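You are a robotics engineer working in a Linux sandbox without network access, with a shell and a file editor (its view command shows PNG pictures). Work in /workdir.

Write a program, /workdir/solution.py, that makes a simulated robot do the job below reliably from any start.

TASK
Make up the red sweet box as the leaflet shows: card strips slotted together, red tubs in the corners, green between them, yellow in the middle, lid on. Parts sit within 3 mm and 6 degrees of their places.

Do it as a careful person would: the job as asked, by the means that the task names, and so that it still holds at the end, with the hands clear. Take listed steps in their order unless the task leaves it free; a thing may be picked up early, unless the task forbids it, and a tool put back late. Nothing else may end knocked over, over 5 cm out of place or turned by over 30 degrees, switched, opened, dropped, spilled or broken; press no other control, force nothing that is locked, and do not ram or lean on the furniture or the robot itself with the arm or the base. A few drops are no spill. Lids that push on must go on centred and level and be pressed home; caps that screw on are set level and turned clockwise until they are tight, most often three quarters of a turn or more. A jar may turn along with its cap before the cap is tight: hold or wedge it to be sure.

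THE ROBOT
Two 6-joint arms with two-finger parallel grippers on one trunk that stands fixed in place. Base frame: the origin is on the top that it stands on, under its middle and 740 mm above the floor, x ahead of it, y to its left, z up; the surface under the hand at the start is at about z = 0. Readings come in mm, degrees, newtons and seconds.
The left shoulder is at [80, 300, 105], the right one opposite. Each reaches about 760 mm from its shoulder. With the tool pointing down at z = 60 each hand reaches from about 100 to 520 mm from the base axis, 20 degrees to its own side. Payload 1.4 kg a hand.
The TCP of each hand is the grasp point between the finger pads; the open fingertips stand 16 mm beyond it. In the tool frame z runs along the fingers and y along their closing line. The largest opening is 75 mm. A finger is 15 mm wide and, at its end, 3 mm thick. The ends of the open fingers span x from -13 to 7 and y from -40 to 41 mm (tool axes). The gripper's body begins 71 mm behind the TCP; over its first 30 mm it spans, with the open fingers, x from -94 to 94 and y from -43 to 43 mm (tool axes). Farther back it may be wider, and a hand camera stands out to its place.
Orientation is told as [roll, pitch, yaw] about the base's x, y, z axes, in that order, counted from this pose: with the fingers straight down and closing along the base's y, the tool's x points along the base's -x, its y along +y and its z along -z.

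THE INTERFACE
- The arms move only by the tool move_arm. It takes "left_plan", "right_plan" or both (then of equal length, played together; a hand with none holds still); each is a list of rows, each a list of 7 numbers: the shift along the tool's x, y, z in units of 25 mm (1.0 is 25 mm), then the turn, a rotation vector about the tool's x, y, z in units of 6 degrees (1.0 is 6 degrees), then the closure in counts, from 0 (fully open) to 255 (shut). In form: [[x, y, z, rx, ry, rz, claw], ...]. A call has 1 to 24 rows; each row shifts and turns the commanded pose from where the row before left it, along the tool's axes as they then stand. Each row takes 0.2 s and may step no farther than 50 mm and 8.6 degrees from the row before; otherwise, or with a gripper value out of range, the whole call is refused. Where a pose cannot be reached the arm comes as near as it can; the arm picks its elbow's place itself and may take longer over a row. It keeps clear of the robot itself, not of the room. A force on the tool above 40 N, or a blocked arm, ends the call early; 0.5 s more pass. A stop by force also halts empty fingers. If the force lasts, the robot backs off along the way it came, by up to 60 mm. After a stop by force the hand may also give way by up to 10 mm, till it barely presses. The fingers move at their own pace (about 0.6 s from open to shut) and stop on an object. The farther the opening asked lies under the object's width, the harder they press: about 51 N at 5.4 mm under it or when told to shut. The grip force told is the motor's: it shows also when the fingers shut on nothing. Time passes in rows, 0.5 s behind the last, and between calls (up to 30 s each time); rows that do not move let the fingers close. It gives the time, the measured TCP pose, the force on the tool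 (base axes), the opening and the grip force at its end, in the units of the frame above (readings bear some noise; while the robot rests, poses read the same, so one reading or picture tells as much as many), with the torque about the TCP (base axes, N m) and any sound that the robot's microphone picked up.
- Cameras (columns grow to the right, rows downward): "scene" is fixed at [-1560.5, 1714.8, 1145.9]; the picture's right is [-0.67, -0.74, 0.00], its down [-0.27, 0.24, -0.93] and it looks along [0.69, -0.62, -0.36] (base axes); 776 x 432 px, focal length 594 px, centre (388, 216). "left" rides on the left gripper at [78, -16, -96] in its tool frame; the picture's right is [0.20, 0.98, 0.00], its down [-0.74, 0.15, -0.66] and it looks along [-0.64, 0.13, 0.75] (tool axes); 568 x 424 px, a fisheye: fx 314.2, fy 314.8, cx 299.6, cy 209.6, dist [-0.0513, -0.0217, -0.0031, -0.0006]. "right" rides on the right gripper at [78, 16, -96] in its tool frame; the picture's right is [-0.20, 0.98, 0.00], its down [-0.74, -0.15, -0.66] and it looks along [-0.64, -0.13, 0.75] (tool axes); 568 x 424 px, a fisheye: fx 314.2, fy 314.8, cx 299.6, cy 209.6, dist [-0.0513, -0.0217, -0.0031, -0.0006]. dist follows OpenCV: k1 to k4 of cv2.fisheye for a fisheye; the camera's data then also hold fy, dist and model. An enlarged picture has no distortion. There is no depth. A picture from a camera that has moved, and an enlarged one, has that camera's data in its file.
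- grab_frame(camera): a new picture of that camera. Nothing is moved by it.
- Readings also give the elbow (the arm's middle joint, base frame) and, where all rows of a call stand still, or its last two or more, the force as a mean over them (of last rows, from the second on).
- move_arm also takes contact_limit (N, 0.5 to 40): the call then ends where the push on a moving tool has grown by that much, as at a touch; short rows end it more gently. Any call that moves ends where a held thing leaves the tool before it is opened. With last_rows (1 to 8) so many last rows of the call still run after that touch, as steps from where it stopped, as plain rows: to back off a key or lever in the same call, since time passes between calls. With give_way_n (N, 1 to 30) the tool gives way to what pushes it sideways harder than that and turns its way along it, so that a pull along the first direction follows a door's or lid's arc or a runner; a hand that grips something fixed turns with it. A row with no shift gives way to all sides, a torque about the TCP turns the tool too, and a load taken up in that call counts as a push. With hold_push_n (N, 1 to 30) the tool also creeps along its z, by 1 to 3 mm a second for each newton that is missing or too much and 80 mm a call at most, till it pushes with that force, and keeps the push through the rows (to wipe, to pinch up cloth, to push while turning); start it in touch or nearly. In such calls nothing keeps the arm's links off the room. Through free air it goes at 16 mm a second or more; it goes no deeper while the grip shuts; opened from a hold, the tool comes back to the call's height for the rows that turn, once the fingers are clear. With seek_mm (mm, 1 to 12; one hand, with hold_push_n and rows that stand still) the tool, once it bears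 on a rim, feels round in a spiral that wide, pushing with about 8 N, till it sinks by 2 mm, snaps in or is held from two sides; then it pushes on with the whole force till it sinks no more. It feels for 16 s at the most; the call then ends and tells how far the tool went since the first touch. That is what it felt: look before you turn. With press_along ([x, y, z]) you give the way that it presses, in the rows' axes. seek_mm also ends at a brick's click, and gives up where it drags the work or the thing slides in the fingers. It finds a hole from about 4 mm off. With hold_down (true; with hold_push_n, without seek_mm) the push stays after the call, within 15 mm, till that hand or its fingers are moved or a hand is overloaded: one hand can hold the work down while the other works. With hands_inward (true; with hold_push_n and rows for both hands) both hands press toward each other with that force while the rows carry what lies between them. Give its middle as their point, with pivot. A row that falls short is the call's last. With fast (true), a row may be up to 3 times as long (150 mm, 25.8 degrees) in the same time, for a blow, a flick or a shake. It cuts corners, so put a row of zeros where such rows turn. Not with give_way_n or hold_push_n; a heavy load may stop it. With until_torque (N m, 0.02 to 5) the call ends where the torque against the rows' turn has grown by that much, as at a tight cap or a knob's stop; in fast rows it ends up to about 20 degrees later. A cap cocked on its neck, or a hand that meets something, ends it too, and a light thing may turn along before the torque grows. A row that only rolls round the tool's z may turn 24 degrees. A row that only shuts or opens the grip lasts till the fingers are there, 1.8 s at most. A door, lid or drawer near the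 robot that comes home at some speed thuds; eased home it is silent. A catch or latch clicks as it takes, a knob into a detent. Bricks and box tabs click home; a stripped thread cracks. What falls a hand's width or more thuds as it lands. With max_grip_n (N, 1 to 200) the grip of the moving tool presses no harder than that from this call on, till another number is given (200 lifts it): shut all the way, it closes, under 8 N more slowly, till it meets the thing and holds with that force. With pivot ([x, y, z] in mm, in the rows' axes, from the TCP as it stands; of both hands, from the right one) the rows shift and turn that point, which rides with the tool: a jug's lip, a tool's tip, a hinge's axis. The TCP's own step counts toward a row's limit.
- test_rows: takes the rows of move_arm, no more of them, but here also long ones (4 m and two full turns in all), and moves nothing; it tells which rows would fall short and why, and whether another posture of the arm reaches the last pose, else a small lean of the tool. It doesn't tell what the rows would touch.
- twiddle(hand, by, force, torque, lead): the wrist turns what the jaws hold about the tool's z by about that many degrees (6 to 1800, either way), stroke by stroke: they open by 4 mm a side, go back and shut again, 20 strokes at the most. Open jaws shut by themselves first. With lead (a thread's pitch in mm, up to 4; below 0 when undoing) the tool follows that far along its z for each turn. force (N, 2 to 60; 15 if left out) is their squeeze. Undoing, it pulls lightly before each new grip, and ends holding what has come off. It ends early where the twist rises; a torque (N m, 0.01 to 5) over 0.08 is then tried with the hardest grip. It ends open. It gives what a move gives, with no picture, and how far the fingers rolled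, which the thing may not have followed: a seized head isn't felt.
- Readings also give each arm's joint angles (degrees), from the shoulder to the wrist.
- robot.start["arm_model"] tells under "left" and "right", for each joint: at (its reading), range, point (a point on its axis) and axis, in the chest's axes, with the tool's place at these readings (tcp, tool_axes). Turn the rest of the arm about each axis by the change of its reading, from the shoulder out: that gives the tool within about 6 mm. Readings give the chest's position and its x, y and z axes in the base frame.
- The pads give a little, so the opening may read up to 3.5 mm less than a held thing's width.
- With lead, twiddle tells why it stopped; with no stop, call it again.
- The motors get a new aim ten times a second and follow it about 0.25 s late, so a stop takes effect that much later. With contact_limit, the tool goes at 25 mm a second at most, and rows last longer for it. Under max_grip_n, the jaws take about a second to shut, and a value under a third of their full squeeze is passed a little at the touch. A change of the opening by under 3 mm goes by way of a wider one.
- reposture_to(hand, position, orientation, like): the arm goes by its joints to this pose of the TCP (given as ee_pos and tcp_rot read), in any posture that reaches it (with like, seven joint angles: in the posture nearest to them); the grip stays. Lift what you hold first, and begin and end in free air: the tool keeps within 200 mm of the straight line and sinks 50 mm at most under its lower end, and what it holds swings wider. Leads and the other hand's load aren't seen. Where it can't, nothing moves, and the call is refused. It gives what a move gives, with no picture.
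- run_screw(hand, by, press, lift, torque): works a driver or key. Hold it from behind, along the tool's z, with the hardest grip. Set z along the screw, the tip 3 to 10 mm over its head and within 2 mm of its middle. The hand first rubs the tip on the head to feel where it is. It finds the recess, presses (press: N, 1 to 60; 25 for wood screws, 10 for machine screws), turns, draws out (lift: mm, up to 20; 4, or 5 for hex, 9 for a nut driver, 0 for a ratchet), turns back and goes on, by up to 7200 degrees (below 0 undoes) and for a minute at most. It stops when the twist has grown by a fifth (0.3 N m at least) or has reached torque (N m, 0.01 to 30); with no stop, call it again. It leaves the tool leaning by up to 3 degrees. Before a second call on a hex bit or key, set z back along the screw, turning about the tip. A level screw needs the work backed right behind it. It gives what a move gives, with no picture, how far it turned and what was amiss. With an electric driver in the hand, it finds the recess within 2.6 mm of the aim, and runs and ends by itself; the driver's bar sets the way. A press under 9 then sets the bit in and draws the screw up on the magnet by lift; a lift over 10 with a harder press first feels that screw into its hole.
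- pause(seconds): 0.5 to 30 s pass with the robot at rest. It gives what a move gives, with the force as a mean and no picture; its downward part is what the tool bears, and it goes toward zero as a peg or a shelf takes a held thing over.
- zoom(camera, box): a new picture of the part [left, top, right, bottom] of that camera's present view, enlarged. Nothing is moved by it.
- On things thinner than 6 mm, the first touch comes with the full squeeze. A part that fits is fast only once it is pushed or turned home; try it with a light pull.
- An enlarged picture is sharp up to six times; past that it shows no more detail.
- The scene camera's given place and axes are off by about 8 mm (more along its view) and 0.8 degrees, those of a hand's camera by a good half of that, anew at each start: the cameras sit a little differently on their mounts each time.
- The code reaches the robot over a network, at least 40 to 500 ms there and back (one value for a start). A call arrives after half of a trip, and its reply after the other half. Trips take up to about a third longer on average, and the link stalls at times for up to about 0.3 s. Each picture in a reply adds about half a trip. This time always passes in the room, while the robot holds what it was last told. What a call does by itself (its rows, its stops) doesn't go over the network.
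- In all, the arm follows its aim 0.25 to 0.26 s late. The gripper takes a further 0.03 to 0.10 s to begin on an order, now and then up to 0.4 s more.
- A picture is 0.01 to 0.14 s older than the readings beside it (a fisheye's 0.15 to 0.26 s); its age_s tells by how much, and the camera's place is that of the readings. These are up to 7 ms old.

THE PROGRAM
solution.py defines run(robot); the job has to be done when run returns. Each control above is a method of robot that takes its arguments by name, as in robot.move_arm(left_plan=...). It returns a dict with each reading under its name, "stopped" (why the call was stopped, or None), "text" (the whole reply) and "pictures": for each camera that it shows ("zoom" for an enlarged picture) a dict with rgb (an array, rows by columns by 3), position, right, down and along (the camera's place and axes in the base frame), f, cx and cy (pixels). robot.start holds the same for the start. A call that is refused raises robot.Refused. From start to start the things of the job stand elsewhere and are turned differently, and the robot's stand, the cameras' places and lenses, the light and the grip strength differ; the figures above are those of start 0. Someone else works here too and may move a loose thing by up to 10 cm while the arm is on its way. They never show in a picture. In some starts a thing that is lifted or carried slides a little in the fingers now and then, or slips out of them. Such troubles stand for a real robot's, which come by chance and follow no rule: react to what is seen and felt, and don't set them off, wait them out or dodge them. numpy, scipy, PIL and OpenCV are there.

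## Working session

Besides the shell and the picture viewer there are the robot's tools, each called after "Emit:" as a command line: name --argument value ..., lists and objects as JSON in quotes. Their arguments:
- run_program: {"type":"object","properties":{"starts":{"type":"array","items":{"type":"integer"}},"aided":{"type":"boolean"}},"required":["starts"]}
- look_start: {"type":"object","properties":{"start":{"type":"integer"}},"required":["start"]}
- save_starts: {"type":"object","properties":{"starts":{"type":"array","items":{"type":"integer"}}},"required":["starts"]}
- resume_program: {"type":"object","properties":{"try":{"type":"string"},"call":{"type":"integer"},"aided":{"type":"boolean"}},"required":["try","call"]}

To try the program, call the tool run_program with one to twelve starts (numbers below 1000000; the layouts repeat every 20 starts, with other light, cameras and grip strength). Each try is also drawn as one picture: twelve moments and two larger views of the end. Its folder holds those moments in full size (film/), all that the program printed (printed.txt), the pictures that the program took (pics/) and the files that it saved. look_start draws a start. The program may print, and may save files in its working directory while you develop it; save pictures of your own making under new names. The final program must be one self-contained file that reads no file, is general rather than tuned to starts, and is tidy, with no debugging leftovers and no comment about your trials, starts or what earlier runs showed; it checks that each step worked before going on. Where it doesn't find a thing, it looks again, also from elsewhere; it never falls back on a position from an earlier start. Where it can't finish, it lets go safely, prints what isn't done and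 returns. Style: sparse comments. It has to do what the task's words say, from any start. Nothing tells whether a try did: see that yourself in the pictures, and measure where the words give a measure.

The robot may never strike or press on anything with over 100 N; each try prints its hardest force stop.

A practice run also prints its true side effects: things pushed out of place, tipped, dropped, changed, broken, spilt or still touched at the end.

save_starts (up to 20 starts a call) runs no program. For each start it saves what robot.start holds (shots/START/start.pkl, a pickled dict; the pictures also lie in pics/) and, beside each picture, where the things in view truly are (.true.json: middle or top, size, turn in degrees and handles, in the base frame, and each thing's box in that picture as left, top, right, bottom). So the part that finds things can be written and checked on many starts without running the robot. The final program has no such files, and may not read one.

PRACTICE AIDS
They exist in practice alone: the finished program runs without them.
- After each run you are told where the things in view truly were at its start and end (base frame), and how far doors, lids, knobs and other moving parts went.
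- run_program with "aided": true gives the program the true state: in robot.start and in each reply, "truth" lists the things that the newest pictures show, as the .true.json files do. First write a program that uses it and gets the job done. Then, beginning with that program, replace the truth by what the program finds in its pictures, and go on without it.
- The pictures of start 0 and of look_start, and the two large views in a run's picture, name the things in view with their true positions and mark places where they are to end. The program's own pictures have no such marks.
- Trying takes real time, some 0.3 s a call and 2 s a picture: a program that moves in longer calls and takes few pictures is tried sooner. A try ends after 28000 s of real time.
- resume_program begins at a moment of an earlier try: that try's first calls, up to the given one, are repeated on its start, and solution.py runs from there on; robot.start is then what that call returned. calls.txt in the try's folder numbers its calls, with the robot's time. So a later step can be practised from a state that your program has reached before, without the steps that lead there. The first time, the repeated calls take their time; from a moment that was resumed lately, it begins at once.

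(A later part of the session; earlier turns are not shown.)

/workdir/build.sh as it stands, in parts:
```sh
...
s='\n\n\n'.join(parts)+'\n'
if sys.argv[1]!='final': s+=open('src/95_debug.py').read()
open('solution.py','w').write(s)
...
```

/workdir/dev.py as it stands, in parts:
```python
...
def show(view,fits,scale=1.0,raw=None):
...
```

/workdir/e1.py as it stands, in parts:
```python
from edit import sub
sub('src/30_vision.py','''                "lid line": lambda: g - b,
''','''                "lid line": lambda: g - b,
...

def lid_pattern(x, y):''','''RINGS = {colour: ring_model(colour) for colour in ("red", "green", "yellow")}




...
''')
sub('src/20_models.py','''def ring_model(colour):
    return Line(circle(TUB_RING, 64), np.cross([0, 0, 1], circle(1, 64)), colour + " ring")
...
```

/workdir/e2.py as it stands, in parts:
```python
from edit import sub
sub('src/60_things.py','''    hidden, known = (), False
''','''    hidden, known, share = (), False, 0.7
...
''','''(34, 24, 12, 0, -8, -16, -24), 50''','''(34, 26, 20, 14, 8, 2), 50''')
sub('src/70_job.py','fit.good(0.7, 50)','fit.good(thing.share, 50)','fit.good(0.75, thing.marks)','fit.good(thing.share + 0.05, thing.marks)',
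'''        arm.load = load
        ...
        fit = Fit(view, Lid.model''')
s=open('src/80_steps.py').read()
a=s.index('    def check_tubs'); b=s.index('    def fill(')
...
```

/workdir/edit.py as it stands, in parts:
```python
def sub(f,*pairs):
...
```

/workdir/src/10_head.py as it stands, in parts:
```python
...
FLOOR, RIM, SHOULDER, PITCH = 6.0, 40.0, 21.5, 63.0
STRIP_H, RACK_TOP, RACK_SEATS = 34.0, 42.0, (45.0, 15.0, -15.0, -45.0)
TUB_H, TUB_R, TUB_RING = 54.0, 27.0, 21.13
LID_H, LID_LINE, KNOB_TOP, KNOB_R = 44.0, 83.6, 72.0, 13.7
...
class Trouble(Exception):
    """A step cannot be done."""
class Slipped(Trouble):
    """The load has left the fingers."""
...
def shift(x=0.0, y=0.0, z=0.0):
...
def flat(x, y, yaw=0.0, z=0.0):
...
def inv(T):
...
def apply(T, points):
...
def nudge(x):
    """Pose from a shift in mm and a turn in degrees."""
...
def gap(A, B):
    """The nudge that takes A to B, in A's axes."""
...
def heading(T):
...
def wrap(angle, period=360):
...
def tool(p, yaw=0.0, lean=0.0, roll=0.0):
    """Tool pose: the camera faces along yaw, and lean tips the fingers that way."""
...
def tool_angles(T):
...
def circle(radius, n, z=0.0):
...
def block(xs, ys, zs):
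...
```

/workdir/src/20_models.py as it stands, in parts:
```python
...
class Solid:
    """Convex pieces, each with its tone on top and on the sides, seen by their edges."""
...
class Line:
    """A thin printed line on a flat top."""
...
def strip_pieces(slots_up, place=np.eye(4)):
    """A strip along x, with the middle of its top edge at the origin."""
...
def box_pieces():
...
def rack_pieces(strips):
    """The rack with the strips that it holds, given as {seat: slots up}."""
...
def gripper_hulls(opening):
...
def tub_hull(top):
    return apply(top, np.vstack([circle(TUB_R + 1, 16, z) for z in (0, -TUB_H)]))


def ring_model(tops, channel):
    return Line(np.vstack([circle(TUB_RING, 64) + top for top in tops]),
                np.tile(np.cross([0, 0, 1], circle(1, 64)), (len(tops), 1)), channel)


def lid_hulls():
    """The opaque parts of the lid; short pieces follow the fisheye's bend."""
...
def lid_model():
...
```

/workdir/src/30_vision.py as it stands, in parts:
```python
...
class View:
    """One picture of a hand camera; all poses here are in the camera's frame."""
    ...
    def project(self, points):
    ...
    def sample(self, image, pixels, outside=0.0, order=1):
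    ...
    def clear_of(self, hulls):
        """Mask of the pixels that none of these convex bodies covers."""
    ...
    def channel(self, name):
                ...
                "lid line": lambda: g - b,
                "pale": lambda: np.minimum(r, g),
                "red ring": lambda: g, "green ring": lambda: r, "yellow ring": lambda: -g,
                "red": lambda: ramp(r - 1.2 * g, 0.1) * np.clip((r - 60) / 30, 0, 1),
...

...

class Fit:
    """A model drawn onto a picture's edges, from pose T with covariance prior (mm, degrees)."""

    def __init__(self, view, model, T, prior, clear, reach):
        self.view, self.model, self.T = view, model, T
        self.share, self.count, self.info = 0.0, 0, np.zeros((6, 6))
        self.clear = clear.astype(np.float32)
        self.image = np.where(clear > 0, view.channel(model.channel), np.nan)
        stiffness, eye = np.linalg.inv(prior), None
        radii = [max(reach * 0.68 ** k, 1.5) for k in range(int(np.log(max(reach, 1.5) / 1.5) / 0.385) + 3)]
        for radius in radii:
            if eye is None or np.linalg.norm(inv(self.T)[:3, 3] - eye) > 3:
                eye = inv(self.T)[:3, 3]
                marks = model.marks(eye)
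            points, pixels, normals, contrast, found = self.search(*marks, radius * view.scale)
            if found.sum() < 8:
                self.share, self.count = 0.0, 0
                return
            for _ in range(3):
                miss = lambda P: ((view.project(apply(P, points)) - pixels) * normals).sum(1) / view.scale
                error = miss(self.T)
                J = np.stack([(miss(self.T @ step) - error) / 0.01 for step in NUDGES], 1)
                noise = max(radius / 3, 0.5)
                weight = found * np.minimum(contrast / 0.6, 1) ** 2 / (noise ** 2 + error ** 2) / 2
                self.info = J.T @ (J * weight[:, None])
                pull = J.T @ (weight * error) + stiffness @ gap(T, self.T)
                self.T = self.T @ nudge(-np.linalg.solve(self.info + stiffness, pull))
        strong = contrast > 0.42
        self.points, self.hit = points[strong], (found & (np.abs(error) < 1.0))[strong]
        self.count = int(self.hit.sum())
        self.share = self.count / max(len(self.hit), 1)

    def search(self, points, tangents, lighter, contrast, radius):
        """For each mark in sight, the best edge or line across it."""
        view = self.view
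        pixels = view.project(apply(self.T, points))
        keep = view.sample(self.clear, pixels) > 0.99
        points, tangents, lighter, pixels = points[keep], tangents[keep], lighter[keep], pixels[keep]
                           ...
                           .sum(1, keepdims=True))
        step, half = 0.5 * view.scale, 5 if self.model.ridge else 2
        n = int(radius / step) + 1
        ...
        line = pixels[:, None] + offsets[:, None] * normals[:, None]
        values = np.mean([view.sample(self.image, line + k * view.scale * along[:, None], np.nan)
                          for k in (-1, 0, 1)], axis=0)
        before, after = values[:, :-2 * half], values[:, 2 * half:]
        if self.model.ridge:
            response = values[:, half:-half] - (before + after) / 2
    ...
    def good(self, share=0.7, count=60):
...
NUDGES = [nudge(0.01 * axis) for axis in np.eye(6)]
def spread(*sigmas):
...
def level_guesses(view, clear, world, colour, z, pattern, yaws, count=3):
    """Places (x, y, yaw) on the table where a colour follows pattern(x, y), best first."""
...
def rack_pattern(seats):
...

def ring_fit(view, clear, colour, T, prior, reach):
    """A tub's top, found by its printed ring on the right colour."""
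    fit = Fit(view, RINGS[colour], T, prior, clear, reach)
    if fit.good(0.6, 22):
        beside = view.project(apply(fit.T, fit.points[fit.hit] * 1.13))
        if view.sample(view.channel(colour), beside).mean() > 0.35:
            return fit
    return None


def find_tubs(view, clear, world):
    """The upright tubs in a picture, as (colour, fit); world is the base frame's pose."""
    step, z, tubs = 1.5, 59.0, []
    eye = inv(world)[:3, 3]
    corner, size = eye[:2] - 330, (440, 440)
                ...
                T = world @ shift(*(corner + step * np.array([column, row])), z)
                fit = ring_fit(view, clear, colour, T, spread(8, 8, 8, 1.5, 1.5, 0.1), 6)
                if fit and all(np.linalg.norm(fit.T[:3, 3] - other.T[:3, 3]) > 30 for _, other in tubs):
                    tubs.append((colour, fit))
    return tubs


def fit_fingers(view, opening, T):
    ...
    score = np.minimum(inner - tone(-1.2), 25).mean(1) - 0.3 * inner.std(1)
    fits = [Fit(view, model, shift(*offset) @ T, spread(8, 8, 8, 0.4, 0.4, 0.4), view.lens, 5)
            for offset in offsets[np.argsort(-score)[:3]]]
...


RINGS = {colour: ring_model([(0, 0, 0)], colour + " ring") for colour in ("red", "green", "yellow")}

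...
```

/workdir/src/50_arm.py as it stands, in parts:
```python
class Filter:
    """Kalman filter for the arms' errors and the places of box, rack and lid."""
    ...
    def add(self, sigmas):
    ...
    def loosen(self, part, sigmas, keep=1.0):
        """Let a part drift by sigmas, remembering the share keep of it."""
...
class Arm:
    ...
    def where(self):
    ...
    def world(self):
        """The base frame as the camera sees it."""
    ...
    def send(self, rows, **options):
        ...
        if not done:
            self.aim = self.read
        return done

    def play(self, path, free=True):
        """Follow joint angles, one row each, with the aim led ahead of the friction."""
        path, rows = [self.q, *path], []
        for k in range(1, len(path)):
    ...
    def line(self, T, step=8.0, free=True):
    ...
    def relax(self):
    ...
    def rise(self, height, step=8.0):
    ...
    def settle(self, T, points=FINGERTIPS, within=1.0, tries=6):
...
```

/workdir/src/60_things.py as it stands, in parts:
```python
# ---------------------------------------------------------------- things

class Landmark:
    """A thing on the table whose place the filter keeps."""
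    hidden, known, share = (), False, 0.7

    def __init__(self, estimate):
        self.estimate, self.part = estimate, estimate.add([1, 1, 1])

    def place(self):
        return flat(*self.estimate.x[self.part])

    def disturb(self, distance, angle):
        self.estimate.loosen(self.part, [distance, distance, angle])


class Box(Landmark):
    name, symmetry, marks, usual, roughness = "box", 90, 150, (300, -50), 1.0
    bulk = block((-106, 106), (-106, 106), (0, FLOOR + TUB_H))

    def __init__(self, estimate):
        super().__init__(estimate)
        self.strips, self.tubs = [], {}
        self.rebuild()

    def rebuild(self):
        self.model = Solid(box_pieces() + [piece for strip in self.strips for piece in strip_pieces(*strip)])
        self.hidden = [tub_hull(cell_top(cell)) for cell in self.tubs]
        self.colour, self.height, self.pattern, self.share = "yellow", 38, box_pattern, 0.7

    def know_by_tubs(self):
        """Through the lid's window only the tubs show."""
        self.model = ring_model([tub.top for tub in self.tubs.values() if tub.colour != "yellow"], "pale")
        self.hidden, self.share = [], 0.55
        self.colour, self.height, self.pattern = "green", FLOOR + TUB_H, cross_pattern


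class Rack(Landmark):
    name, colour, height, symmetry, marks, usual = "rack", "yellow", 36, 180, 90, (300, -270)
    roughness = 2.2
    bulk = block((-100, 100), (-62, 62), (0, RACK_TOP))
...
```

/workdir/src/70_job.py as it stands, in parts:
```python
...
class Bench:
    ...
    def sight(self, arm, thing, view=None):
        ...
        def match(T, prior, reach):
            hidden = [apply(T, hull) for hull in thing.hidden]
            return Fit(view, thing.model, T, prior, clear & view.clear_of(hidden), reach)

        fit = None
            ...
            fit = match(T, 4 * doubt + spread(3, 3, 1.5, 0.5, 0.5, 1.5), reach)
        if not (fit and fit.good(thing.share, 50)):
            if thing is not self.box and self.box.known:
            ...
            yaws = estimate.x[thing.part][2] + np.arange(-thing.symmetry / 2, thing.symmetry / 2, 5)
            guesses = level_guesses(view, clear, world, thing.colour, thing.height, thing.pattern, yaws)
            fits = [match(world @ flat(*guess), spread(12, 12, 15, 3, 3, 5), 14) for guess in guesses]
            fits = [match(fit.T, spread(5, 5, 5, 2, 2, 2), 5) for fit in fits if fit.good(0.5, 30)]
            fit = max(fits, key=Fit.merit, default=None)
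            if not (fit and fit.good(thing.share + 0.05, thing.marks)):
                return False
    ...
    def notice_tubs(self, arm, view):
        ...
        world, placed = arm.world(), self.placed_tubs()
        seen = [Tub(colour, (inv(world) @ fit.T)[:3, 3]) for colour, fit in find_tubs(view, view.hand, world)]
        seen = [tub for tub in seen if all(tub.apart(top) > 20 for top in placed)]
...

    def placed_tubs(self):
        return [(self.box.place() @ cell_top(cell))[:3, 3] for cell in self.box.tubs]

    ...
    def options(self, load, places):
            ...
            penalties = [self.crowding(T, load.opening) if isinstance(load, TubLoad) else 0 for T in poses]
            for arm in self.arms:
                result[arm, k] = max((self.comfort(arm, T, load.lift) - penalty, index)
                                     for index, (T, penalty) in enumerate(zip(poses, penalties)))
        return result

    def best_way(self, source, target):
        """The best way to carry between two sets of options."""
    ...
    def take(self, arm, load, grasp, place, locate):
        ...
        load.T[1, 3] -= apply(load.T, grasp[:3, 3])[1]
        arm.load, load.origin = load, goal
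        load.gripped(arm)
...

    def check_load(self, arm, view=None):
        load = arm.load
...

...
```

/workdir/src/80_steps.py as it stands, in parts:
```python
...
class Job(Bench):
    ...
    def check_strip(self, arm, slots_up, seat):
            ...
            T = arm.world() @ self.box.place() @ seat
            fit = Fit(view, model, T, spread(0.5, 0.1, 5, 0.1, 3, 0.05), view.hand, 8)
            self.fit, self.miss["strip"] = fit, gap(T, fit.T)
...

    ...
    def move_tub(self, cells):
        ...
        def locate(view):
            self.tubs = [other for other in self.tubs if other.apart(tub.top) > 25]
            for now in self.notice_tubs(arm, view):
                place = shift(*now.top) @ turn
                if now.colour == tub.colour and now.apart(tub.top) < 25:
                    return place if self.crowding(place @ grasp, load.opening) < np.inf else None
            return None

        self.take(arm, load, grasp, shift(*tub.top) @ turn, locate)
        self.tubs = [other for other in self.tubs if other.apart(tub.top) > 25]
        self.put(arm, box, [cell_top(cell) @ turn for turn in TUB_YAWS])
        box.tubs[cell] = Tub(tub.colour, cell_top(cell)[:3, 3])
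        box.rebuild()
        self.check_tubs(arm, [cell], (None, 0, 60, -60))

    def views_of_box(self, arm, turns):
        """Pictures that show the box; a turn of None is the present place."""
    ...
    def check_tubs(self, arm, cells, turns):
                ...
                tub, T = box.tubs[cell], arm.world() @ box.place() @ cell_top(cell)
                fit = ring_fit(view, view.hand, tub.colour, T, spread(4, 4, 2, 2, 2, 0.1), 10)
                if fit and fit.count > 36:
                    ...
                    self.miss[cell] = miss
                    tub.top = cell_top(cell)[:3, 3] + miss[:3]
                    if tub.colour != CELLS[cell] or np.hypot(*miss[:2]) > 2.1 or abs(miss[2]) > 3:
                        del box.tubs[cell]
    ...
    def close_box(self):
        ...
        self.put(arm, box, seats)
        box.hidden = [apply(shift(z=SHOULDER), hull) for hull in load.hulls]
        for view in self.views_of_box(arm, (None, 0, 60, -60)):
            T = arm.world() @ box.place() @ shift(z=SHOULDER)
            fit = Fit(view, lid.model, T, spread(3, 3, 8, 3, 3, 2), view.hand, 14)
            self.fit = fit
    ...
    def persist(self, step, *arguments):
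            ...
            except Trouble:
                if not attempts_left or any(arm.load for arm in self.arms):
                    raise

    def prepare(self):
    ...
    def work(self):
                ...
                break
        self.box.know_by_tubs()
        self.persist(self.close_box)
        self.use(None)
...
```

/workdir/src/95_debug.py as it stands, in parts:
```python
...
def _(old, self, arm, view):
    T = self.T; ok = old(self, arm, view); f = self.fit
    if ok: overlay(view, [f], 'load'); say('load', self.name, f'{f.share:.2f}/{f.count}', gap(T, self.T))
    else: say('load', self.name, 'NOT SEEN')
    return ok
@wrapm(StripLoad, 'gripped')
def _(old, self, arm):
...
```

View /workdir/tmp/a.jpg

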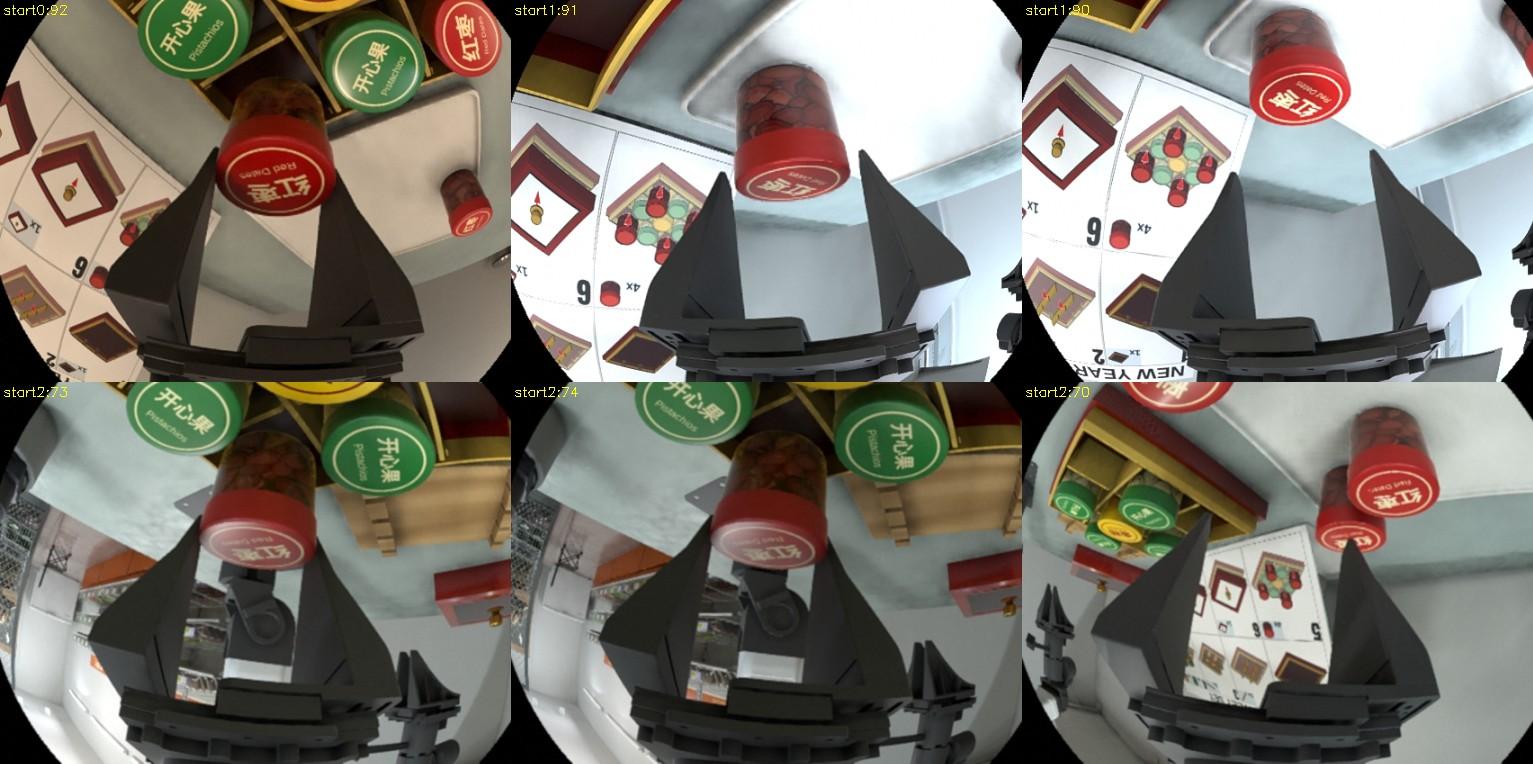

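```bash
cd /workdir; ls shots; ls shots/3 shots/3/pics; python3 - <<'E'
import json,glob
for f in sorted(glob.glob('shots/3/pics/*.true.json'))[1:2]:
    d=json.load(open(f)); print(f, json.dumps(d)[:900])
E
python3 pv.py 2 1.4 012_start1:54 012_start0:57
```

```text
0
1
10
11
12
13
14
15
16
17
18
19
2
3
4
5
6
7
8
9
shots/3:
pics
start.pkl

shots/3/pics:
000_left.json
000_left.png
000_left.true.json
000_right.json
000_right.png
000_right.true.json
000_scene.json
000_scene.png
000_scene.true.json
shots/3/pics/000_right.true.json {"time_s": 0.0, "things": [{"name": "red sweet box", "centre": [395.0, -85.0, 20.0], "size": [208.0, 208.0, 40.0], "yaw": -87.0, "tilt": 0, "foot_top_z": [0.0, 40.0], "box": [382, -84, 617, 216]}, {"name": "slotted card strip", "centre": [402.0, -268.0, 25.0], "size": [184.0, 3.0, 34.0], "yaw": 0.0, "tilt": 0, "foot_top_z": [8.0, 42.0], "box": [318, -24, 360, 232]}, {"name": "slotted card strip", "centre": [401.0, -298.0, 25.0], "size": [184.0, 3.0, 34.0], "yaw": 0.0, "tilt": 0, "foot_top_z": [8.0, 42.0], "box": [258, -17, 322, 236]}, {"name": "slotted card strip", "centre": [401.0, -328.0, 25.0], "size": [184.0, 3.0, 34.0], "yaw": 0.0, "tilt": 180, "foot_top_z": [8.0, 42.0], "box": [196, -9, 288, 240]}, {"name": "slotted card strip", "centre": [401.0, -358.0, 25.0], "size": [184.0, 3.0, 34.0], "yaw": 0.0, "tilt": 180, "foot_top_z": [8.0, 42.0], "box": [147, 0, 261, 244]}, {"name": "pist
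```

View /workdir/tmp/a.jpg

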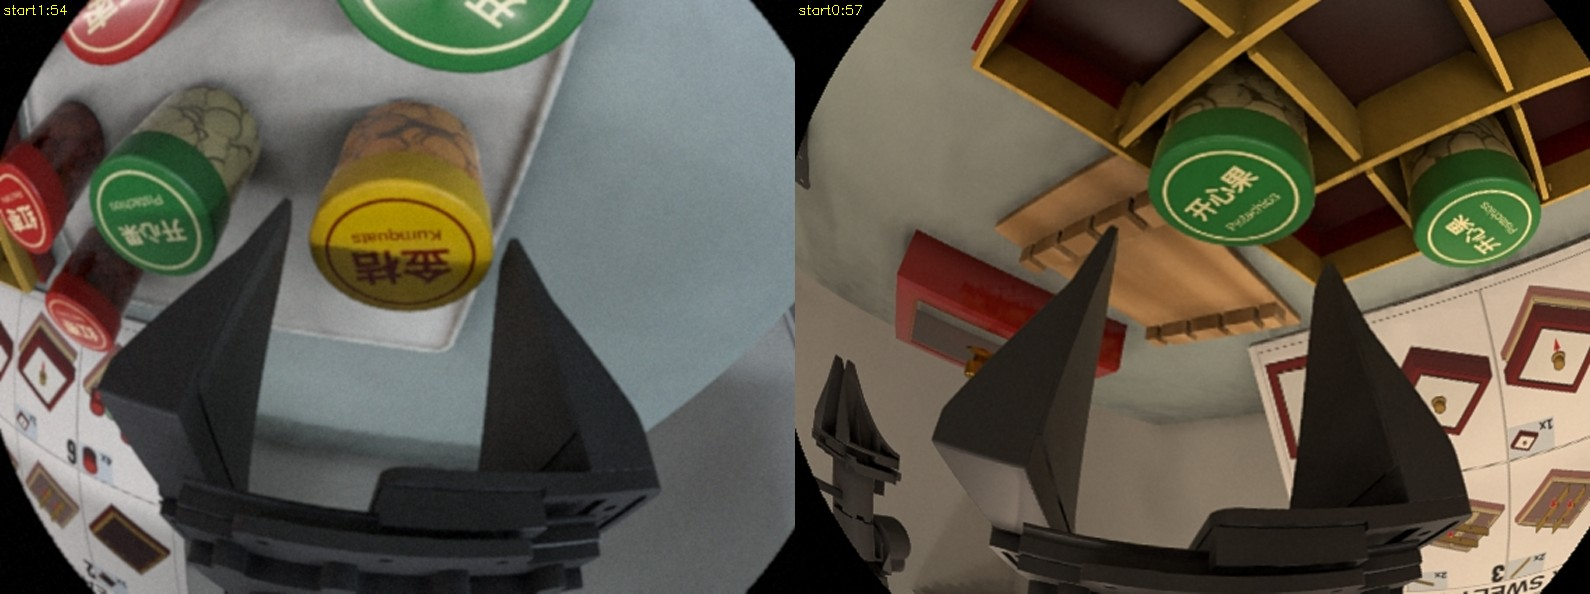

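```bash
cd /workdir; cat > e3.py <<'E'
from edit import sub
s=open('src/30_vision.py').read()
a=s.index('class Fit:'); b=s.index('    def search(')
s=s[:a]+'''class Fit:
    """Models drawn onto a picture, from pose T with covariance prior (mm, degrees).

    Each layer is a model with the mask of where it may be looked for.
    """

    def __init__(self, view, layers, T, prior, reach):
        self.view, self.T = view, T
        self.share, self.count, self.info = 0.0, 0, np.zeros((6, 6))
        layers = [(model, np.where(clear > 0, view.channel(model.channel), np.nan)) for model, clear in layers]
        stiffness, eye = np.linalg.inv(prior), None
        radii = [max(reach * 0.68 ** k, 1.5) for k in range(int(np.log(max(reach, 1.5) / 1.5) / 0.385) + 3)]
        for radius in radii:
            if eye is None or np.linalg.norm(inv(self.T)[:3, 3] - eye) > 3:
                eye = inv(self.T)[:3, 3]
                marks = [model.marks(eye) for model, _ in layers]
            finds = [self.search(image, model.ridge, *mark, radius * view.scale)
                     for (model, image), mark in zip(layers, marks)]
            points, pixels, normals, contrast, found = map(np.concatenate, zip(*finds))
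            if found.sum() < 8:
                return
            for _ in range(3):
                miss = lambda P: ((view.project(apply(P, points)) - pixels) * normals).sum(1) / view.scale
                error = miss(self.T)
                J = np.stack([(miss(self.T @ step) - error) / 0.01 for step in NUDGES], 1)
                noise = max(radius / 3, 0.5)
                weight = found * np.minimum(contrast / 0.6, 1) ** 2 / (noise ** 2 + error ** 2) / 2
                self.info = J.T @ (J * weight[:, None])
                pull = J.T @ (weight * error) + stiffness @ gap(T, self.T)
                self.T = self.T @ nudge(-np.linalg.solve(self.info + stiffness, pull))
        strong = contrast > 0.42
        self.points, self.hit = points[strong], (found & (np.abs(error) < 1.0))[strong]
        self.count = int(self.hit.sum())
        self.share = self.count / max(len(self.hit), 1)

'''+s[b:]
open('src/30_vision.py','w').write(s)
sub('src/30_vision.py','def search(self, points,','def search(self, image, ridge, points,',
'keep = view.sample(self.clear, pixels) > 0.99','keep = np.isfinite(view.sample(image, pixels, np.nan))',
'5 if self.model.ridge else 2','5 if ridge else 2','view.sample(self.image, line','view.sample(image, line','if self.model.ridge:','if ridge:',
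'''def ring_fit(view, clear, colour, T, prior, reach):
    """A tub's top, found by its printed ring on the right colour."""
    fit = Fit(view, RINGS[colour], T, prior, clear, reach)
    if fit.good(0.6, 22):
        beside = view.project(apply(fit.T, fit.points[fit.hit] * 1.13))
        if view.sample(view.channel(colour), beside).mean() > 0.35:
            return fit
    return None
''','''def ring_fit(view, colour, T, prior, reach):
    """A tub's top, found by its printed ring; None if that does not show."""
    fit = Fit(view, [(RINGS[colour], view.hand)], T, prior, reach)
    return fit if fit.good(0.6, 22) else None


def tint(view, colour, fit):
    """How well the cap around a ring has this colour, from 0 to 1."""
    return view.sample(view.channel(colour), view.project(apply(fit.T, fit.points[fit.hit] * 1.13))).mean()
''','def find_tubs(view, clear, world):','def find_tubs(view, world):','''    step, z, tubs = 1.5, 59.0, []
''','''    step, z, clear, tubs = 1.5, 59.0, view.hand, []
''','''                fit = ring_fit(view, clear, colour, T, spread(8, 8, 8, 1.5, 1.5, 0.1), 6)
                if fit and all(np.linalg.norm(fit.T[:3, 3] - other.T[:3, 3]) > 30 for _, other in tubs):
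                    tubs.append((colour, fit))
''','''                fit = ring_fit(view, colour, T, spread(8, 8, 8, 1.5, 1.5, 0.1), 6)
                if fit and tint(view, colour, fit) > 0.35:
                    if all(np.linalg.norm(fit.T[:3, 3] - other.T[:3, 3]) > 30 for _, other in tubs):
                        tubs.append((colour, fit))
''','Fit(view, model, shift(*offset) @ T, spread(8, 8, 8, 0.4, 0.4, 0.4), view.lens, 5)','Fit(view, [(model, view.lens)], shift(*offset) @ T, spread(8, 8, 8, 0.4, 0.4, 0.4), 5)',
'RINGS = {colour: ring_model([(0, 0, 0)], colour + " ring") for colour in ("red", "green", "yellow")}','RINGS = {colour: ring_model(colour) for colour in ("red", "green", "yellow")}')
sub('src/20_models.py','''def ring_model(tops, channel):
    return Line(np.vstack([circle(TUB_RING, 64) + top for top in tops]),
                np.tile(np.cross([0, 0, 1], circle(1, 64)), (len(tops), 1)), channel)
''','''def ring_model(colour, top=(0, 0, 0), n=64):
    return Line(circle(TUB_RING, n) + top, np.cross([0, 0, 1], circle(1, n)), colour + " ring")
''','''    return apply(top, np.vstack([circle(TUB_R + 1, 16, z) for z in (0, -TUB_H)]))''','''    return apply(top, np.vstack([circle(TUB_R, 16), circle(TUB_R, 16, -15), circle(TUB_R - 2, 16, -TUB_H)]))''')
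sub('src/30_vision.py','''                "pale": lambda: np.minimum(r, g),
''','')

s=open('src/60_things.py').read()
s='''# ---------------------------------------------------------------- things

class Landmark:
    """A thing on the table whose place the filter keeps; guides are (colour, height, pattern)."""
    known = False

    def __init__(self, estimate):
        self.estimate, self.part = estimate, estimate.add([1, 1, 1])

    def place(self):
        return flat(*self.estimate.x[self.part])

    def disturb(self, distance, angle):
        self.estimate.loosen(self.part, [distance, distance, angle])

    def layers(self, view, T, clear):
        return [(self.model, clear)]


class Box(Landmark):
    name, symmetry, marks, usual, roughness = "box", 90, 130, (300, -50), 1.0
    bulk = block((-106, 106), (-106, 106), (0, FLOOR + TUB_H))

    def __init__(self, estimate):
        super().__init__(estimate)
        self.strips, self.tubs, self.cover = [], {}, None
        self.rebuild()

    def rebuild(self):
        self.model = Solid(box_pieces() + [piece for strip in self.strips for piece in strip_pieces(*strip)])
        self.guides = [("yellow", 38, box_pattern)]
        if len(self.tubs) >= 5:
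            self.guides.append(("green", FLOOR + TUB_H, cross_pattern))

    def layers(self, view, T, clear):
        """The gold edges that the tubs leave in sight, and the rings of the measured tubs."""
        if self.cover is not None:
            clear = clear & view.clear_of([apply(T @ self.cover, hull) for hull in LidLoad.hulls])
        between = clear & view.clear_of([tub_hull(T @ shift(*tub.top)) for tub in self.tubs.values()])
        return [(self.model, between)] + [(ring_model(tub.colour, tub.top, 28), clear)
                                          for tub in self.tubs.values() if tub.measured]


class Rack(Landmark):
    name, symmetry, marks, usual, roughness = "rack", 180, 90, (300, -270), 2.2
    bulk = block((-100, 100), (-62, 62), (0, RACK_TOP))

    def __init__(self, estimate):
        super().__init__(estimate)
        self.strips = dict.fromkeys(RACK_SEATS, False)
        self.rebuild()

    def rebuild(self):
        self.model = Solid(rack_pieces(self.strips))
        self.guides = [("yellow", 36, rack_pattern(list(self.strips) or RACK_SEATS))]


class Lid(Landmark):
    name, symmetry, marks, usual, roughness = "lid", 90, 70, (330, -500), 1.6
    bulk = block((-106, 106), (-106, 106), (0, LID_H))
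    model, guides = lid_model(), [("red", LID_H, lid_pattern)]


def cell_top(cell):
    return shift(PITCH * cell[0], PITCH * cell[1], FLOOR + TUB_H)


class Tub:
    """An upright tub, known by the middle of its top."""
    measured = False

    def __init__(self, colour, top):
        self.colour, self.top = colour, top

    def apart(self, point):
        return np.linalg.norm(self.top[:2] - point[:2])


IN_HAND = (200, 0, 400, 200)


class Load:
    """A thing to carry; T is its pose in the tool frame.

    It goes to its seat by legs: the height to align at, the miss that will do, the heights to stop at.
    """
    T, origin = None, None

    def gripped(self, arm):
        pass

    def press(self, arm, goal):
        pass

    def refit(self, arm, view):
        """Measure the pose in the fingers again; it may have slid or swung between the pads."""
        slides = [nudge([x, 0, z, 0, swing, 0]) for x in (-6, 0, 6) for z in (0, 6) for swing in (-16, -8, 0, 8, 16)]
        fit = self.match(view, arm.mount @ self.T)
        if not fit.good(0.85, self.marks):
            fit = max([fit] + [self.match(view, arm.mount @ slide @ self.T) for slide in slides], key=Fit.merit)
        self.fit = fit
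        if fit.good(0.6, self.marks):
            self.T = inv(arm.mount) @ fit.T


class StripLoad(Load):
    name, opening, force, widths, depth, lift = "strip", 24, 200, (1.1, 4.5), 16, 42
    clearance, release, marks = 78, 20, 40
    grasps = [tool((0, 0, 0), 0, lean) for lean in (0, 10, 20)]
    legs = [(40, 2.5, (33, 24, 10, 0, -7))]
    hulls = [block((-92, 92), (-2, 2), (0, -STRIP_H))]
    points = block((-92, 92), [0], [-STRIP_H])

    def __init__(self, slots_up):
        self.model = Solid(strip_pieces(slots_up), spacing=1.0)

    def match(self, view, T):
        return Fit(view, [(self.model, view.hand)], T, spread(2, 0.02, 2, 0.03, 2, 0.03), 6)

    def refit(self, arm, view):
        super().refit(arm, arm.view(IN_HAND))

    def gripped(self, arm):
        """Seen edge-on, its height is best known from the rack; the picture gives the rest."""
        view = arm.view(IN_HAND)
        fit = Fit(view, [(self.model, view.hand)], arm.mount @ self.T, spread(1, 1, 0.02, 1, 0.02, 1), 8)
        self.fit = fit
        if fit.good(0.5, self.marks):
            self.T = inv(arm.mount) @ fit.T


class TubLoad(Load):
    opening, force, widths, depth, lift = 68, 30, (46, 57), 12, 44
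    clearance, release, marks = 72, 64, 22
    grasps = [tool((0, 0, 4), 0, lean) for lean in (-10, 0, 10, 20)]
    legs = [(40, 7.0, (26, 12, 4)), (2, 1.5, ())]
    hulls = [tub_hull(np.eye(4))]
    points = block([0], [0], (0, -TUB_H))

    def __init__(self, colour):
        self.colour, self.name = colour, colour + " tub"

    def match(self, view, T):
        return Fit(view, [(RINGS[self.colour], view.hand)], T, spread(4, 1, 4, 2, 6, 0.1), 10)


class LidLoad(Load):
    name, opening, force, widths, depth, lift = "lid", 50, 40, (20, 30), 14, 52
    clearance, release, marks = 72, 50, 40
    grasps = [tool((0, 0, KNOB_TOP + 2), yaw, lean) for yaw in (0, 30, 60) for lean in (10, 20)]
    legs = [(44, 4.0, (34, 26)), (23, 2.0, (18, 13, 8, 2))]
    hulls = lid_hulls()
    points = block((-100, 100), (-100, 100), [0])

    def press(self, arm, goal):
        for depth in (4, 10, 18, 26):
            arm.line(shift(z=-depth) @ goal, 3, free=False)

    def match(self, view, T):
        return Fit(view, [(Lid.model, view.hand)], T, spread(3, 3, 3, 3, 3, 3), 12)
'''
open('src/60_things.py','w').write(s)

sub('src/50_arm.py','''            self.aim = self.read
        return done
''','''            self.aim = self.read
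        if self.load and (self.opening < self.load.widths[0] or "left the tool" in str(reply["stopped"])):
            load, self.load = self.load, None
            raise Slipped(f"the {load.name} has slipped from the fingers")
        return done
''')
sub('src/70_job.py','''            hidden = [apply(T, hull) for hull in thing.hidden]
            return Fit(view, thing.model, T, prior, clear & view.clear_of(hidden), reach)
''','''            return Fit(view, thing.layers(view, T, clear), T, prior, reach)
''','fit.good(thing.share, 50)','fit.good(0.65, 45)','fit.good(thing.share + 0.05, thing.marks)','fit.good(0.7, thing.marks)',
'''            guesses = level_guesses(view, clear, world, thing.colour, thing.height, thing.pattern, yaws)
''','''            guesses = [guess for guide in thing.guides for guess in level_guesses(view, clear, world, *guide, yaws)]
''','find_tubs(view, view.hand, world)','find_tubs(view, world)',
'''        return [(self.box.place() @ cell_top(cell))[:3, 3] for cell in self.box.tubs]''','''        return [apply(self.box.place(), tub.top) for tub in self.box.tubs.values()]''')
s=open('src/70_job.py').read()
a=s.index('    def check_load(')
s=s[:a]+'''    def align(self, arm, thing, seat, height, enough):
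        """Bring the load over its seat in a landmark, by sight; gives the tool's goal or None."""
        load = arm.load
        for _ in range(5):
            view = arm.view()
            load.refit(arm, view)
            if not self.sight(arm, thing, view):
                return None
            goal, points = thing.place() @ seat @ inv(load.T), apply(load.T, load.points)
            off = arm.off(shift(z=height) @ goal, points)
            if off > (25 if height >= 40 else 7):
                return None
            if arm.settle(shift(z=height) @ goal, points, 0.8) and off < enough:
                return goal
        return None

    def lower(self, arm, goal, stages):
        """Go down by stages; false if the load meets something above its seat."""
        for height in stages:
            arm.line(shift(z=height) @ goal, 3, free=height > 5)
            if arm.where()[2, 3] - goal[2, 3] > max(height, 0) + 3.5:
                return False
        return True

    def seat(self, arm, thing, seat):
        """From above, bring the load into its seat; false if it does not get there."""
        for height, enough, stages in arm.load.legs:
            goal = self.align(arm, thing, seat, height, enough)
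            if goal is None or not self.lower(arm, goal, stages):
                return False
        arm.load.press(arm, goal)
        return True

    def put(self, arm, thing, seats):
        """Set the load into one of these equal seats of a landmark and let go; gives that seat."""
        load, tried = arm.load, np.zeros(len(seats))
        for _ in range(5):
            poses = [thing.place() @ seat @ inv(load.T) for seat in seats]
            scores = [self.comfort(arm, T, load.lift - 8) - isinstance(load, TubLoad) * min(self.crowding(T, 62), 20)
                      for T in poses]
            best = np.argmax(scores - 3 * tried)
            if scores[best] == -np.inf:
                break
            tried[best] += 1
            self.go(arm, shift(z=load.lift) @ poses[best])
            if self.seat(arm, thing, seats[best]):
                self.release(arm)
                thing.disturb(1, 0.5)
                return seats[best]
            arm.rise(max(poses[best][2, 3] + load.lift - arm.where()[2, 3], 1), 5)
            thing.disturb(3, 1)
            self.find(arm, thing)
        raise Trouble(f"the {load.name} does not go into its place")

    def release(self, arm):
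        load, arm.load = arm.load, None
        arm.relax()
        arm.grip(load.release)
        arm.rise(load.depth + 16, 6)

    def put_back(self, arm):
        """Set the load down where it was taken."""
        load = arm.load
        goal = load.origin @ inv(load.T)
        self.go(arm, shift(z=load.lift) @ goal)
        arm.settle(shift(z=16) @ goal, apply(load.T, load.points), 0.6)
        self.lower(arm, goal, range(12, -5, -4))
        self.release(arm)


Way = namedtuple("Way", "score arm grasp index")
'''
s=s.replace("arm.load, load.origin = load, goal","arm.load, load.origin = load, goal @ inv(grasp)")
open('src/70_job.py','w').write(s)
sub('src/80_steps.py','Fit(view, model, T, spread(0.5, 0.1, 5, 0.1, 3, 0.05), view.hand, 8)','Fit(view, [(model, view.hand)], T, spread(0.5, 0.1, 5, 0.1, 3, 0.05), 8)',
'''            self.tubs = [other for other in self.tubs if other.apart(tub.top) > 25]
            for now in self.notice_tubs(arm, view):
                place = shift(*now.top) @ turn
                if now.colour == tub.colour and now.apart(tub.top) < 25:
                    return place if self.crowding(place @ grasp, load.opening) < np.inf else None
            return None
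''','''            self.tubs = [other for other in self.tubs if other.apart(tub.top) > 25]
            near = [now for now in self.notice_tubs(arm, view) if now.apart(tub.top) < 25]
            if near:
                if near[0].colour != tub.colour:
                    return None
                tub.top = near[0].top
            else:
                # Glare can hide the colour, but hardly the ring.
                fit = ring_fit(view, tub.colour, arm.world() @ shift(*tub.top), spread(5, 5, 3, 1, 1, 0.1), 10)
                if not (fit and fit.good(0.7, 35)):
                    return None
                tub.top = (inv(arm.world()) @ fit.T)[:3, 3]
            place = shift(*tub.top) @ turn
            return place if self.crowding(place @ grasp, load.opening) < np.inf else None
''','ring_fit(view, view.hand, tub.colour, T,','ring_fit(view, tub.colour, T,','''                    tub.top = cell_top(cell)[:3, 3] + miss[:3]
''','''                    tub.top, tub.measured = cell_top(cell)[:3, 3] + miss[:3], True
''','''        box.hidden = [apply(shift(z=SHOULDER), hull) for hull in load.hulls]
''','''        box.cover = shift(z=SHOULDER)
''','Fit(view, lid.model, T, spread(3, 3, 8, 3, 3, 2), view.hand, 14)','Fit(view, [(lid.model, view.hand)], T, spread(3, 3, 8, 3, 3, 2), 14)','''        self.box.know_by_tubs()
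''','','''                if not attempts_left or any(arm.load for arm in self.arms):
                    raise
''','''                for arm in self.arms:
                    if arm.load:
                        self.put_back(arm)
                if not attempts_left:
                    raise
''')
sub('src/95_debug.py','''    T = self.T; ok = old(self, arm, view); f = self.fit
    if ok: overlay(view, [f], 'load'); say('load', self.name, f'{f.share:.2f}/{f.count}', gap(T, self.T))
    else: say('load', self.name, 'NOT SEEN')
    return ok
''','''    T = self.T; old(self, arm, view); f = self.fit; g = gap(T, self.T)
    overlay(view, [f], 'load'); say('load', self.name, f'{f.share:.2f}/{f.count}', g, 'NOT SEEN' if T is self.T else 'SLID' if np.abs(g).max() > 2.5 else '')
''')
E
python3 e3.py; ./build.sh
cat > t26.py <<'E'
# planning over all layouts, and box fits on logged pictures
from dev import *
import json
class R: pass
for s in range(20):
    r=R(); r.start=pickle.load(open(f'shots/{s}/start.pkl','rb')); j=Job(r)
    th={}
    for f in glob.glob(f'shots/{s}/pics/*.true.json'):
        for t in json.load(open(f))['things']: th[t['name'],tuple(t['centre'])]=t
    col={'pistachio tub':'green','red date tub':'red','kumquat tub':'yellow'}
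    for (n,c),t in th.items():
        if n in col: j.tubs.append(Tub(col[n],np.array([c[0],c[1],62.])))
        if n=='red sweet box': j.estimate.x[j.box.part]=c[0],c[1],wrap(t['yaw'],90)
    out=[]; t0=time.time()
    if len(j.tubs)<9: print(s,'only',len(j.tubs)); continue
    try:
        for colours in (("green","yellow"),("red",)):
            while True:
                cells=[c for c,k in CELLS.items() if k in colours and c not in j.box.tubs]
                if not cells: break
                tub,cell,way=j.choose_tub(cells); j.tubs.remove(tub); j.busy=[way.arm]
                lean=tool_angles(TubLoad.grasps[way.grasp])[1]
                if cell in cells: j.box.tubs[cell]=Tub(tub.colour,cell_top(cell)[:3,3])
                else: j.tubs.append(Tub(tub.colour,(j.box.place()@cell_top(cell))[:3,3]))
                out.append(f"{way.arm.hand[0]}{lean:.0f}:{way.score:.0f}{'' if cell in cells else '*'}")
                if len(out)>14: raise Trouble('loop')
    except Trouble as t: out.append(str(t))
    print(s,j.estimate.x[j.box.part][:2],' '.join(out),f'{time.time()-t0:.0f}s')
E
timeout 560 python3 t26.py
```

```text
1588 lines
0 only 0
1 only 0
2 only 0
3 [395. -85.] l10:39* l20:37 r10:36 l10:38* r10:38 l10:38* r10:38 l20:37 r20:34 r20:37 l20:34 no arm can bring a red tub to its cell 20s
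4 [347.   2.] l20:39 l20:39 l10:37 l10:39 l-0:39 l10:37 l10:37 l10:38 l20:39 14s
5 only 8
6 [297. -51.] l20:39 l20:38 l10:37 l10:39 l10:39 l10:37 l20:37 l20:38 l-0:38 14s
7 only 0
8 only 0
9 only 0
10 only 0
11 only 0
12 only 0
13 [ 253. -154.] l20:38 r20:37 l10:38 l10:39* l20:37 r-0:37 r10:35 r10:38 r10:38 r20:39 14s
14 [ 220. -140.] r20:38 l20:37 l20:38 l20:38 l10:39 r10:30 r10:38 r-0:38 r10:39 13s
15 only 0
16 only 0
17 only 0
18 only 0
19 only 8
```

Emit:
save_starts --starts '[0,1,2,7,8,9,10,11,12,15,16,17,18]'

```text
shots/0: start.pkl, 
shots/1: start.pkl, 
shots/2: start.pkl, 
shots/7: start.pkl, 
shots/8: start.pkl, 
shots/9: start.pkl, 
shots/10: start.pkl, 
shots/11: start.pkl, 
shots/12: start.pkl, 
shots/15: start.pkl, 
shots/16: start.pkl, 
shots/17: start.pkl, 
shots/18: start.pkl, 
```

```bash
cd /workdir; python3 - <<'E'
import json,glob
for s in (0,1,3,5,7):
    for f in sorted(glob.glob(f'shots/{s}/pics/*.true.json')):
        d=json.load(open(f)); print(f, len(d['things']), [(t['name'][:8],t['centre'][:2]) for t in d['things'] if s==3 and 'tub' in t['name']])
E
```

```text
shots/3/pics/000_left.true.json 16 [('pistachi', [291.0, 264.0]), ('red date', [291.0, 180.0]), ('red date', [291.0, 96.0]), ('kumquat ', [375.0, 264.0]), ('pistachi', [375.0, 180.0]), ('red date', [375.0, 96.0]), ('pistachi', [458.0, 277.0]), ('pistachi', [461.0, 171.0]), ('red date', [459.0, 96.0])]
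shots/3/pics/000_right.true.json 16 [('pistachi', [291.0, 264.0]), ('red date', [291.0, 180.0]), ('red date', [291.0, 96.0]), ('kumquat ', [375.0, 264.0]), ('pistachi', [375.0, 180.0]), ('red date', [375.0, 96.0]), ('pistachi', [458.0, 277.0]), ('pistachi', [461.0, 171.0]), ('red date', [459.0, 96.0])]
shots/3/pics/000_scene.true.json 16 [('pistachi', [291.0, 264.0]), ('red date', [291.0, 180.0]), ('red date', [291.0, 96.0]), ('kumquat ', [375.0, 264.0]), ('pistachi', [375.0, 180.0]), ('red date', [375.0, 96.0]), ('pistachi', [458.0, 277.0]), ('pistachi', [461.0, 171.0]), ('red date', [459.0, 96.0])]
shots/5/pics/000_left.true.json 16 []
shots/5/pics/000_right.true.json 16 []
shots/5/pics/000_scene.true.json 16 []
```

```bash
cd /workdir; cat > t27.py <<'E'
from dev import *
class R: pass
r=R(); r.start=pickle.load(open(f'shots/3/start.pkl','rb')); j=Job(r)
j.estimate.x[j.box.part]=395,-85,3
L=TubLoad('red')
for c in CELLS:
    o=j.options(L,[j.box.place()@cell_top(c)@t for t in TUB_YAWS]); print(c,(j.box.place()@cell_top(c))[:2,3],[np.array([o[a,k][0] for k in range(4)]) for a in j.arms])
for p in ((291,180),(291,96),(375,96),(459,96),(458,277)):
    o=j.options(L,[shift(*p,62)@t for t in TUB_YAWS]); print(p,[np.array([o[a,k][0] for k in range(4)]) for a in j.arms])
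# reach by radius
for lean in (-10,0,10,20,30,40):
    ok=[r for r in range(80,700,5) if j.comfort(j.left,tool((80+r,300,64),0,lean),44)>-np.inf]; print(lean,ok[0],ok[-1])
E
python3 t27.py
```

```text
(-1, -1) [ 335.38 -151.21] [array([-inf, -inf, -inf, -inf]), array([18.1 , 19.19, 19.18, 18.77])]
(-1, 0) [332.09 -88.3 ] [array([16.68,  -inf,  -inf, 18.88]), array([17.95, 19.27, 19.27, 18.87])]
(-1, 1) [328.79 -25.38] [array([17.42, 17.56, 19.24, 18.84]), array([17.71, 18.33, 19.26, 18.86])]
(0, -1) [ 398.3  -147.91] [array([-inf, -inf, -inf, -inf]), array([17.78, 19.05, 19.11, 18.71])]
(0, 0) [395. -85.] [array([ -inf,  -inf,  -inf, 17.53]), array([17.63, 18.15, 19.25, 18.85])]
(0, 1) [391.7  -22.09] [array([13.86,  -inf, 15.24, 18.87]), array([17.22, 16.59, 19.24, 18.84])]
(1, -1) [ 461.21 -144.62] [array([-inf, -inf, -inf, -inf]), array([17.31, 17.06, 19.06, 18.66])]
(1, 0) [457.91 -81.7 ] [array([-inf, -inf, -inf, -inf]), array([17.23, 13.3 , 18.64, 18.78])]
(1, 1) [454.62 -18.79] [array([ -inf,  -inf,  -inf, 18.85]), array([13.83,  -inf,  -inf, 18.89])]
(291, 180) [array([18.55, 19.22, 19.21, 18.81]), array([-inf, -inf, -inf, -inf])]
(291, 96) [array([17.86, 19.25, 19.24, 18.84]), array([17.09, 12.4 , 16.32, 18.86])]
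(375, 96) [array([17.59, 18.44, 19.3 , 18.9 ]), array([ -inf,  -inf,  -inf, 18.81])]
(459, 96) [array([17.25, 14.1 , 19.21, 18.8 ]), array([-inf, -inf, -inf, -inf])]
(458, 277) [array([17.52, 17.96, 19.25, 18.85]), array([-inf, -inf, -inf, -inf])]
-10 105 295
0 120 375
10 135 445
20 145 495
30 155 540
40 160 585
```

```bash
cd /workdir; cat >> dev.py <<'E'
_logs={}
def entry(run,n):
    if run not in _logs: _logs.clear(); _logs[run]={e['n']:e for e in pickle.load(open(f'/workdir/runs/{run}/log.pkl','rb'))}
    e=_logs[run][n]; v=View(e['pic'],e['gains'])
    v.hand=v.clear_of([apply(e['mount'],h) for h in gripper_hulls(e['opening'])])
    return e,v,e['mount']@inv(e['where'])
def boxof(e):
    box=Box(Filter()); box.strips=e['strips']
    for c,(k,top) in e['tubs'].items(): box.tubs[c]=Tub(k,top); box.tubs[c].measured=bool(np.any(top!=cell_top(c)[:3,3]))
    box.rebuild(); return box
E
cat > t28.py <<'E'
from dev import *
for n in (91,97,103,109):
    e,v,w=entry('012_start1',n)
    T=w@shift(400,131,61); f=Fit(v,[(RINGS['red'],v.hand)],T,spread(5,5,3,1,1,.1),10); print(n,f.share,f.count,gap(T,f.T),tint(v,'red',f),[(c,f.share) for c,f in find_tubs(v,w)])
for run,ns in (('012_start2',(73,74)),('012_start0',(88,92,57,56)),('012_start1',(83,))):
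  for n in ns:
    e,v,w=entry(run,n); box=boxof(e); T=w@e['places']['box']; clear=v.hand
    if e['load']:
        L=TubLoad(e['load'][0].split()[0]); f=L.match(v,e['mount']@e['load'][1]); print('  load',f.share,f.count)
        clear=clear&v.clear_of([apply(e['mount']@e['load'][1],h) for h in L.hulls])
    t=time.time(); f=Fit(v,box.layers(v,T,clear),T,spread(5,5,3,1,1,2),8); print(run,n,f.share,f.count,gap(T,f.T),time.time()-t)
E
python3 t28.py
```

```text
91 0.75 48 [ 1.02 -1.66  1.18 -0.2   0.07 -0.  ] 0.9500553 []
97 0.765625 49 [-0.67 -0.45  0.98 -0.18  0.1  -0.  ] 0.9506979 []
103 0.765625 49 [ 0.46 -1.33  0.78 -0.17  0.14 -0.  ] 0.9571187 []
109 0.734375 47 [ 1.18 -1.66  1.22 -0.12  0.2  -0.  ] 0.9489117 []
  load 0.9824561403508771 56
012_start2 73 0.9347826086956522 129 [-3.99 -2.02  0.58 -0.12  0.39 -0.16] 0.2734675407409668
  load 0.9122807017543859 52
012_start2 74 0.940677966101695 111 [ 1.36  0.77 -0.31  0.08 -0.07  0.48] 0.17060232162475586
012_start0 88 0.9672131147540983 118 [-0.26  0.73 -0.47  0.15  0.18 -0.08] 0.15364789962768555
  load 1.0 55
012_start0 92 0.8283582089552238 111 [ 1.77 -2.35 -2.43  1.19 -0.88  0.11] 0.10858702659606934
012_start0 57 0.9592592592592593 259 [ 0.31  1.1  -0.87  0.02  0.07  0.04] 0.06579828262329102
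  load 1.0 55
012_start0 56 0.9246575342465754 270 [0.55 0.68 0.11 0.   0.11 0.27] 0.07728910446166992
012_start1 83 1.0 105 [-0.21 -0.66  0.19  0.24  0.18 -0.2 ] 0.09275245666503906
```

```bash
cd /workdir; cat > t27.py <<'E'
from dev import *
class R: pass
r=R(); r.start=pickle.load(open(f'shots/3/start.pkl','rb')); j=Job(r)
j.estimate.x[j.box.part]=395,-85,3
L=TubLoad('red')
j.box.tubs={c:Tub(k,cell_top(c)[:3,3]) for c,k in CELLS.items() if k!='red'}
for c in ((1,1),(-1,1)):
    o=j.options(L,[j.box.place()@cell_top(c)@t for t in TUB_YAWS]); print(c,(j.box.place()@cell_top(c))[:2,3],[np.array([o[a,k][0] for k in range(4)]) for a in j.arms])
    for t in TUB_YAWS:
        T=j.box.place()@cell_top(c)@t@L.grasps[3]
        print('  ',round(heading(t)),round(j.comfort(j.left,T,44),1),round(j.crowding(T,68),1),end=';')
    print()
E
python3 t27.py
```

```text
(1, 1) [454.62 -18.79] [array([-inf, -inf, -inf, 15.6]), array([ 7.82,  -inf,  -inf, 18.7 ])]
   45 -inf 0;   33 -inf 4.4;   57 -inf 4.4;   90 -inf inf;   135 -inf 3.3;   123 -inf inf;   147 -inf 4.4;   180 -inf inf;   -135 -inf 3.3;   -147 -inf inf;   -123 -inf inf;   -90 -inf inf;   -45 18.9 3.3;   -57 18.1 4.4;   -33 18.6 inf;   0 -inf inf;
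(-1, 1) [328.79 -25.38] [array([11.27, 12.95, 16.51, 15.51]), array([17.54, 17.87, 17.8 , 17.32])]
   45 -inf 3.3;   33 15.6 4.4;   57 -inf inf;   90 -inf inf;   135 -inf 0;   123 -inf 4.4;   147 -inf 4.4;   180 -inf inf;   -135 17.5 3.3;   -147 11.9 inf;   -123 17.7 4.4;   -90 18.3 inf;   -45 18.8 3.3;   -57 18.8 inf;   -33 18.6 inf;   0 18.0 inf;
```

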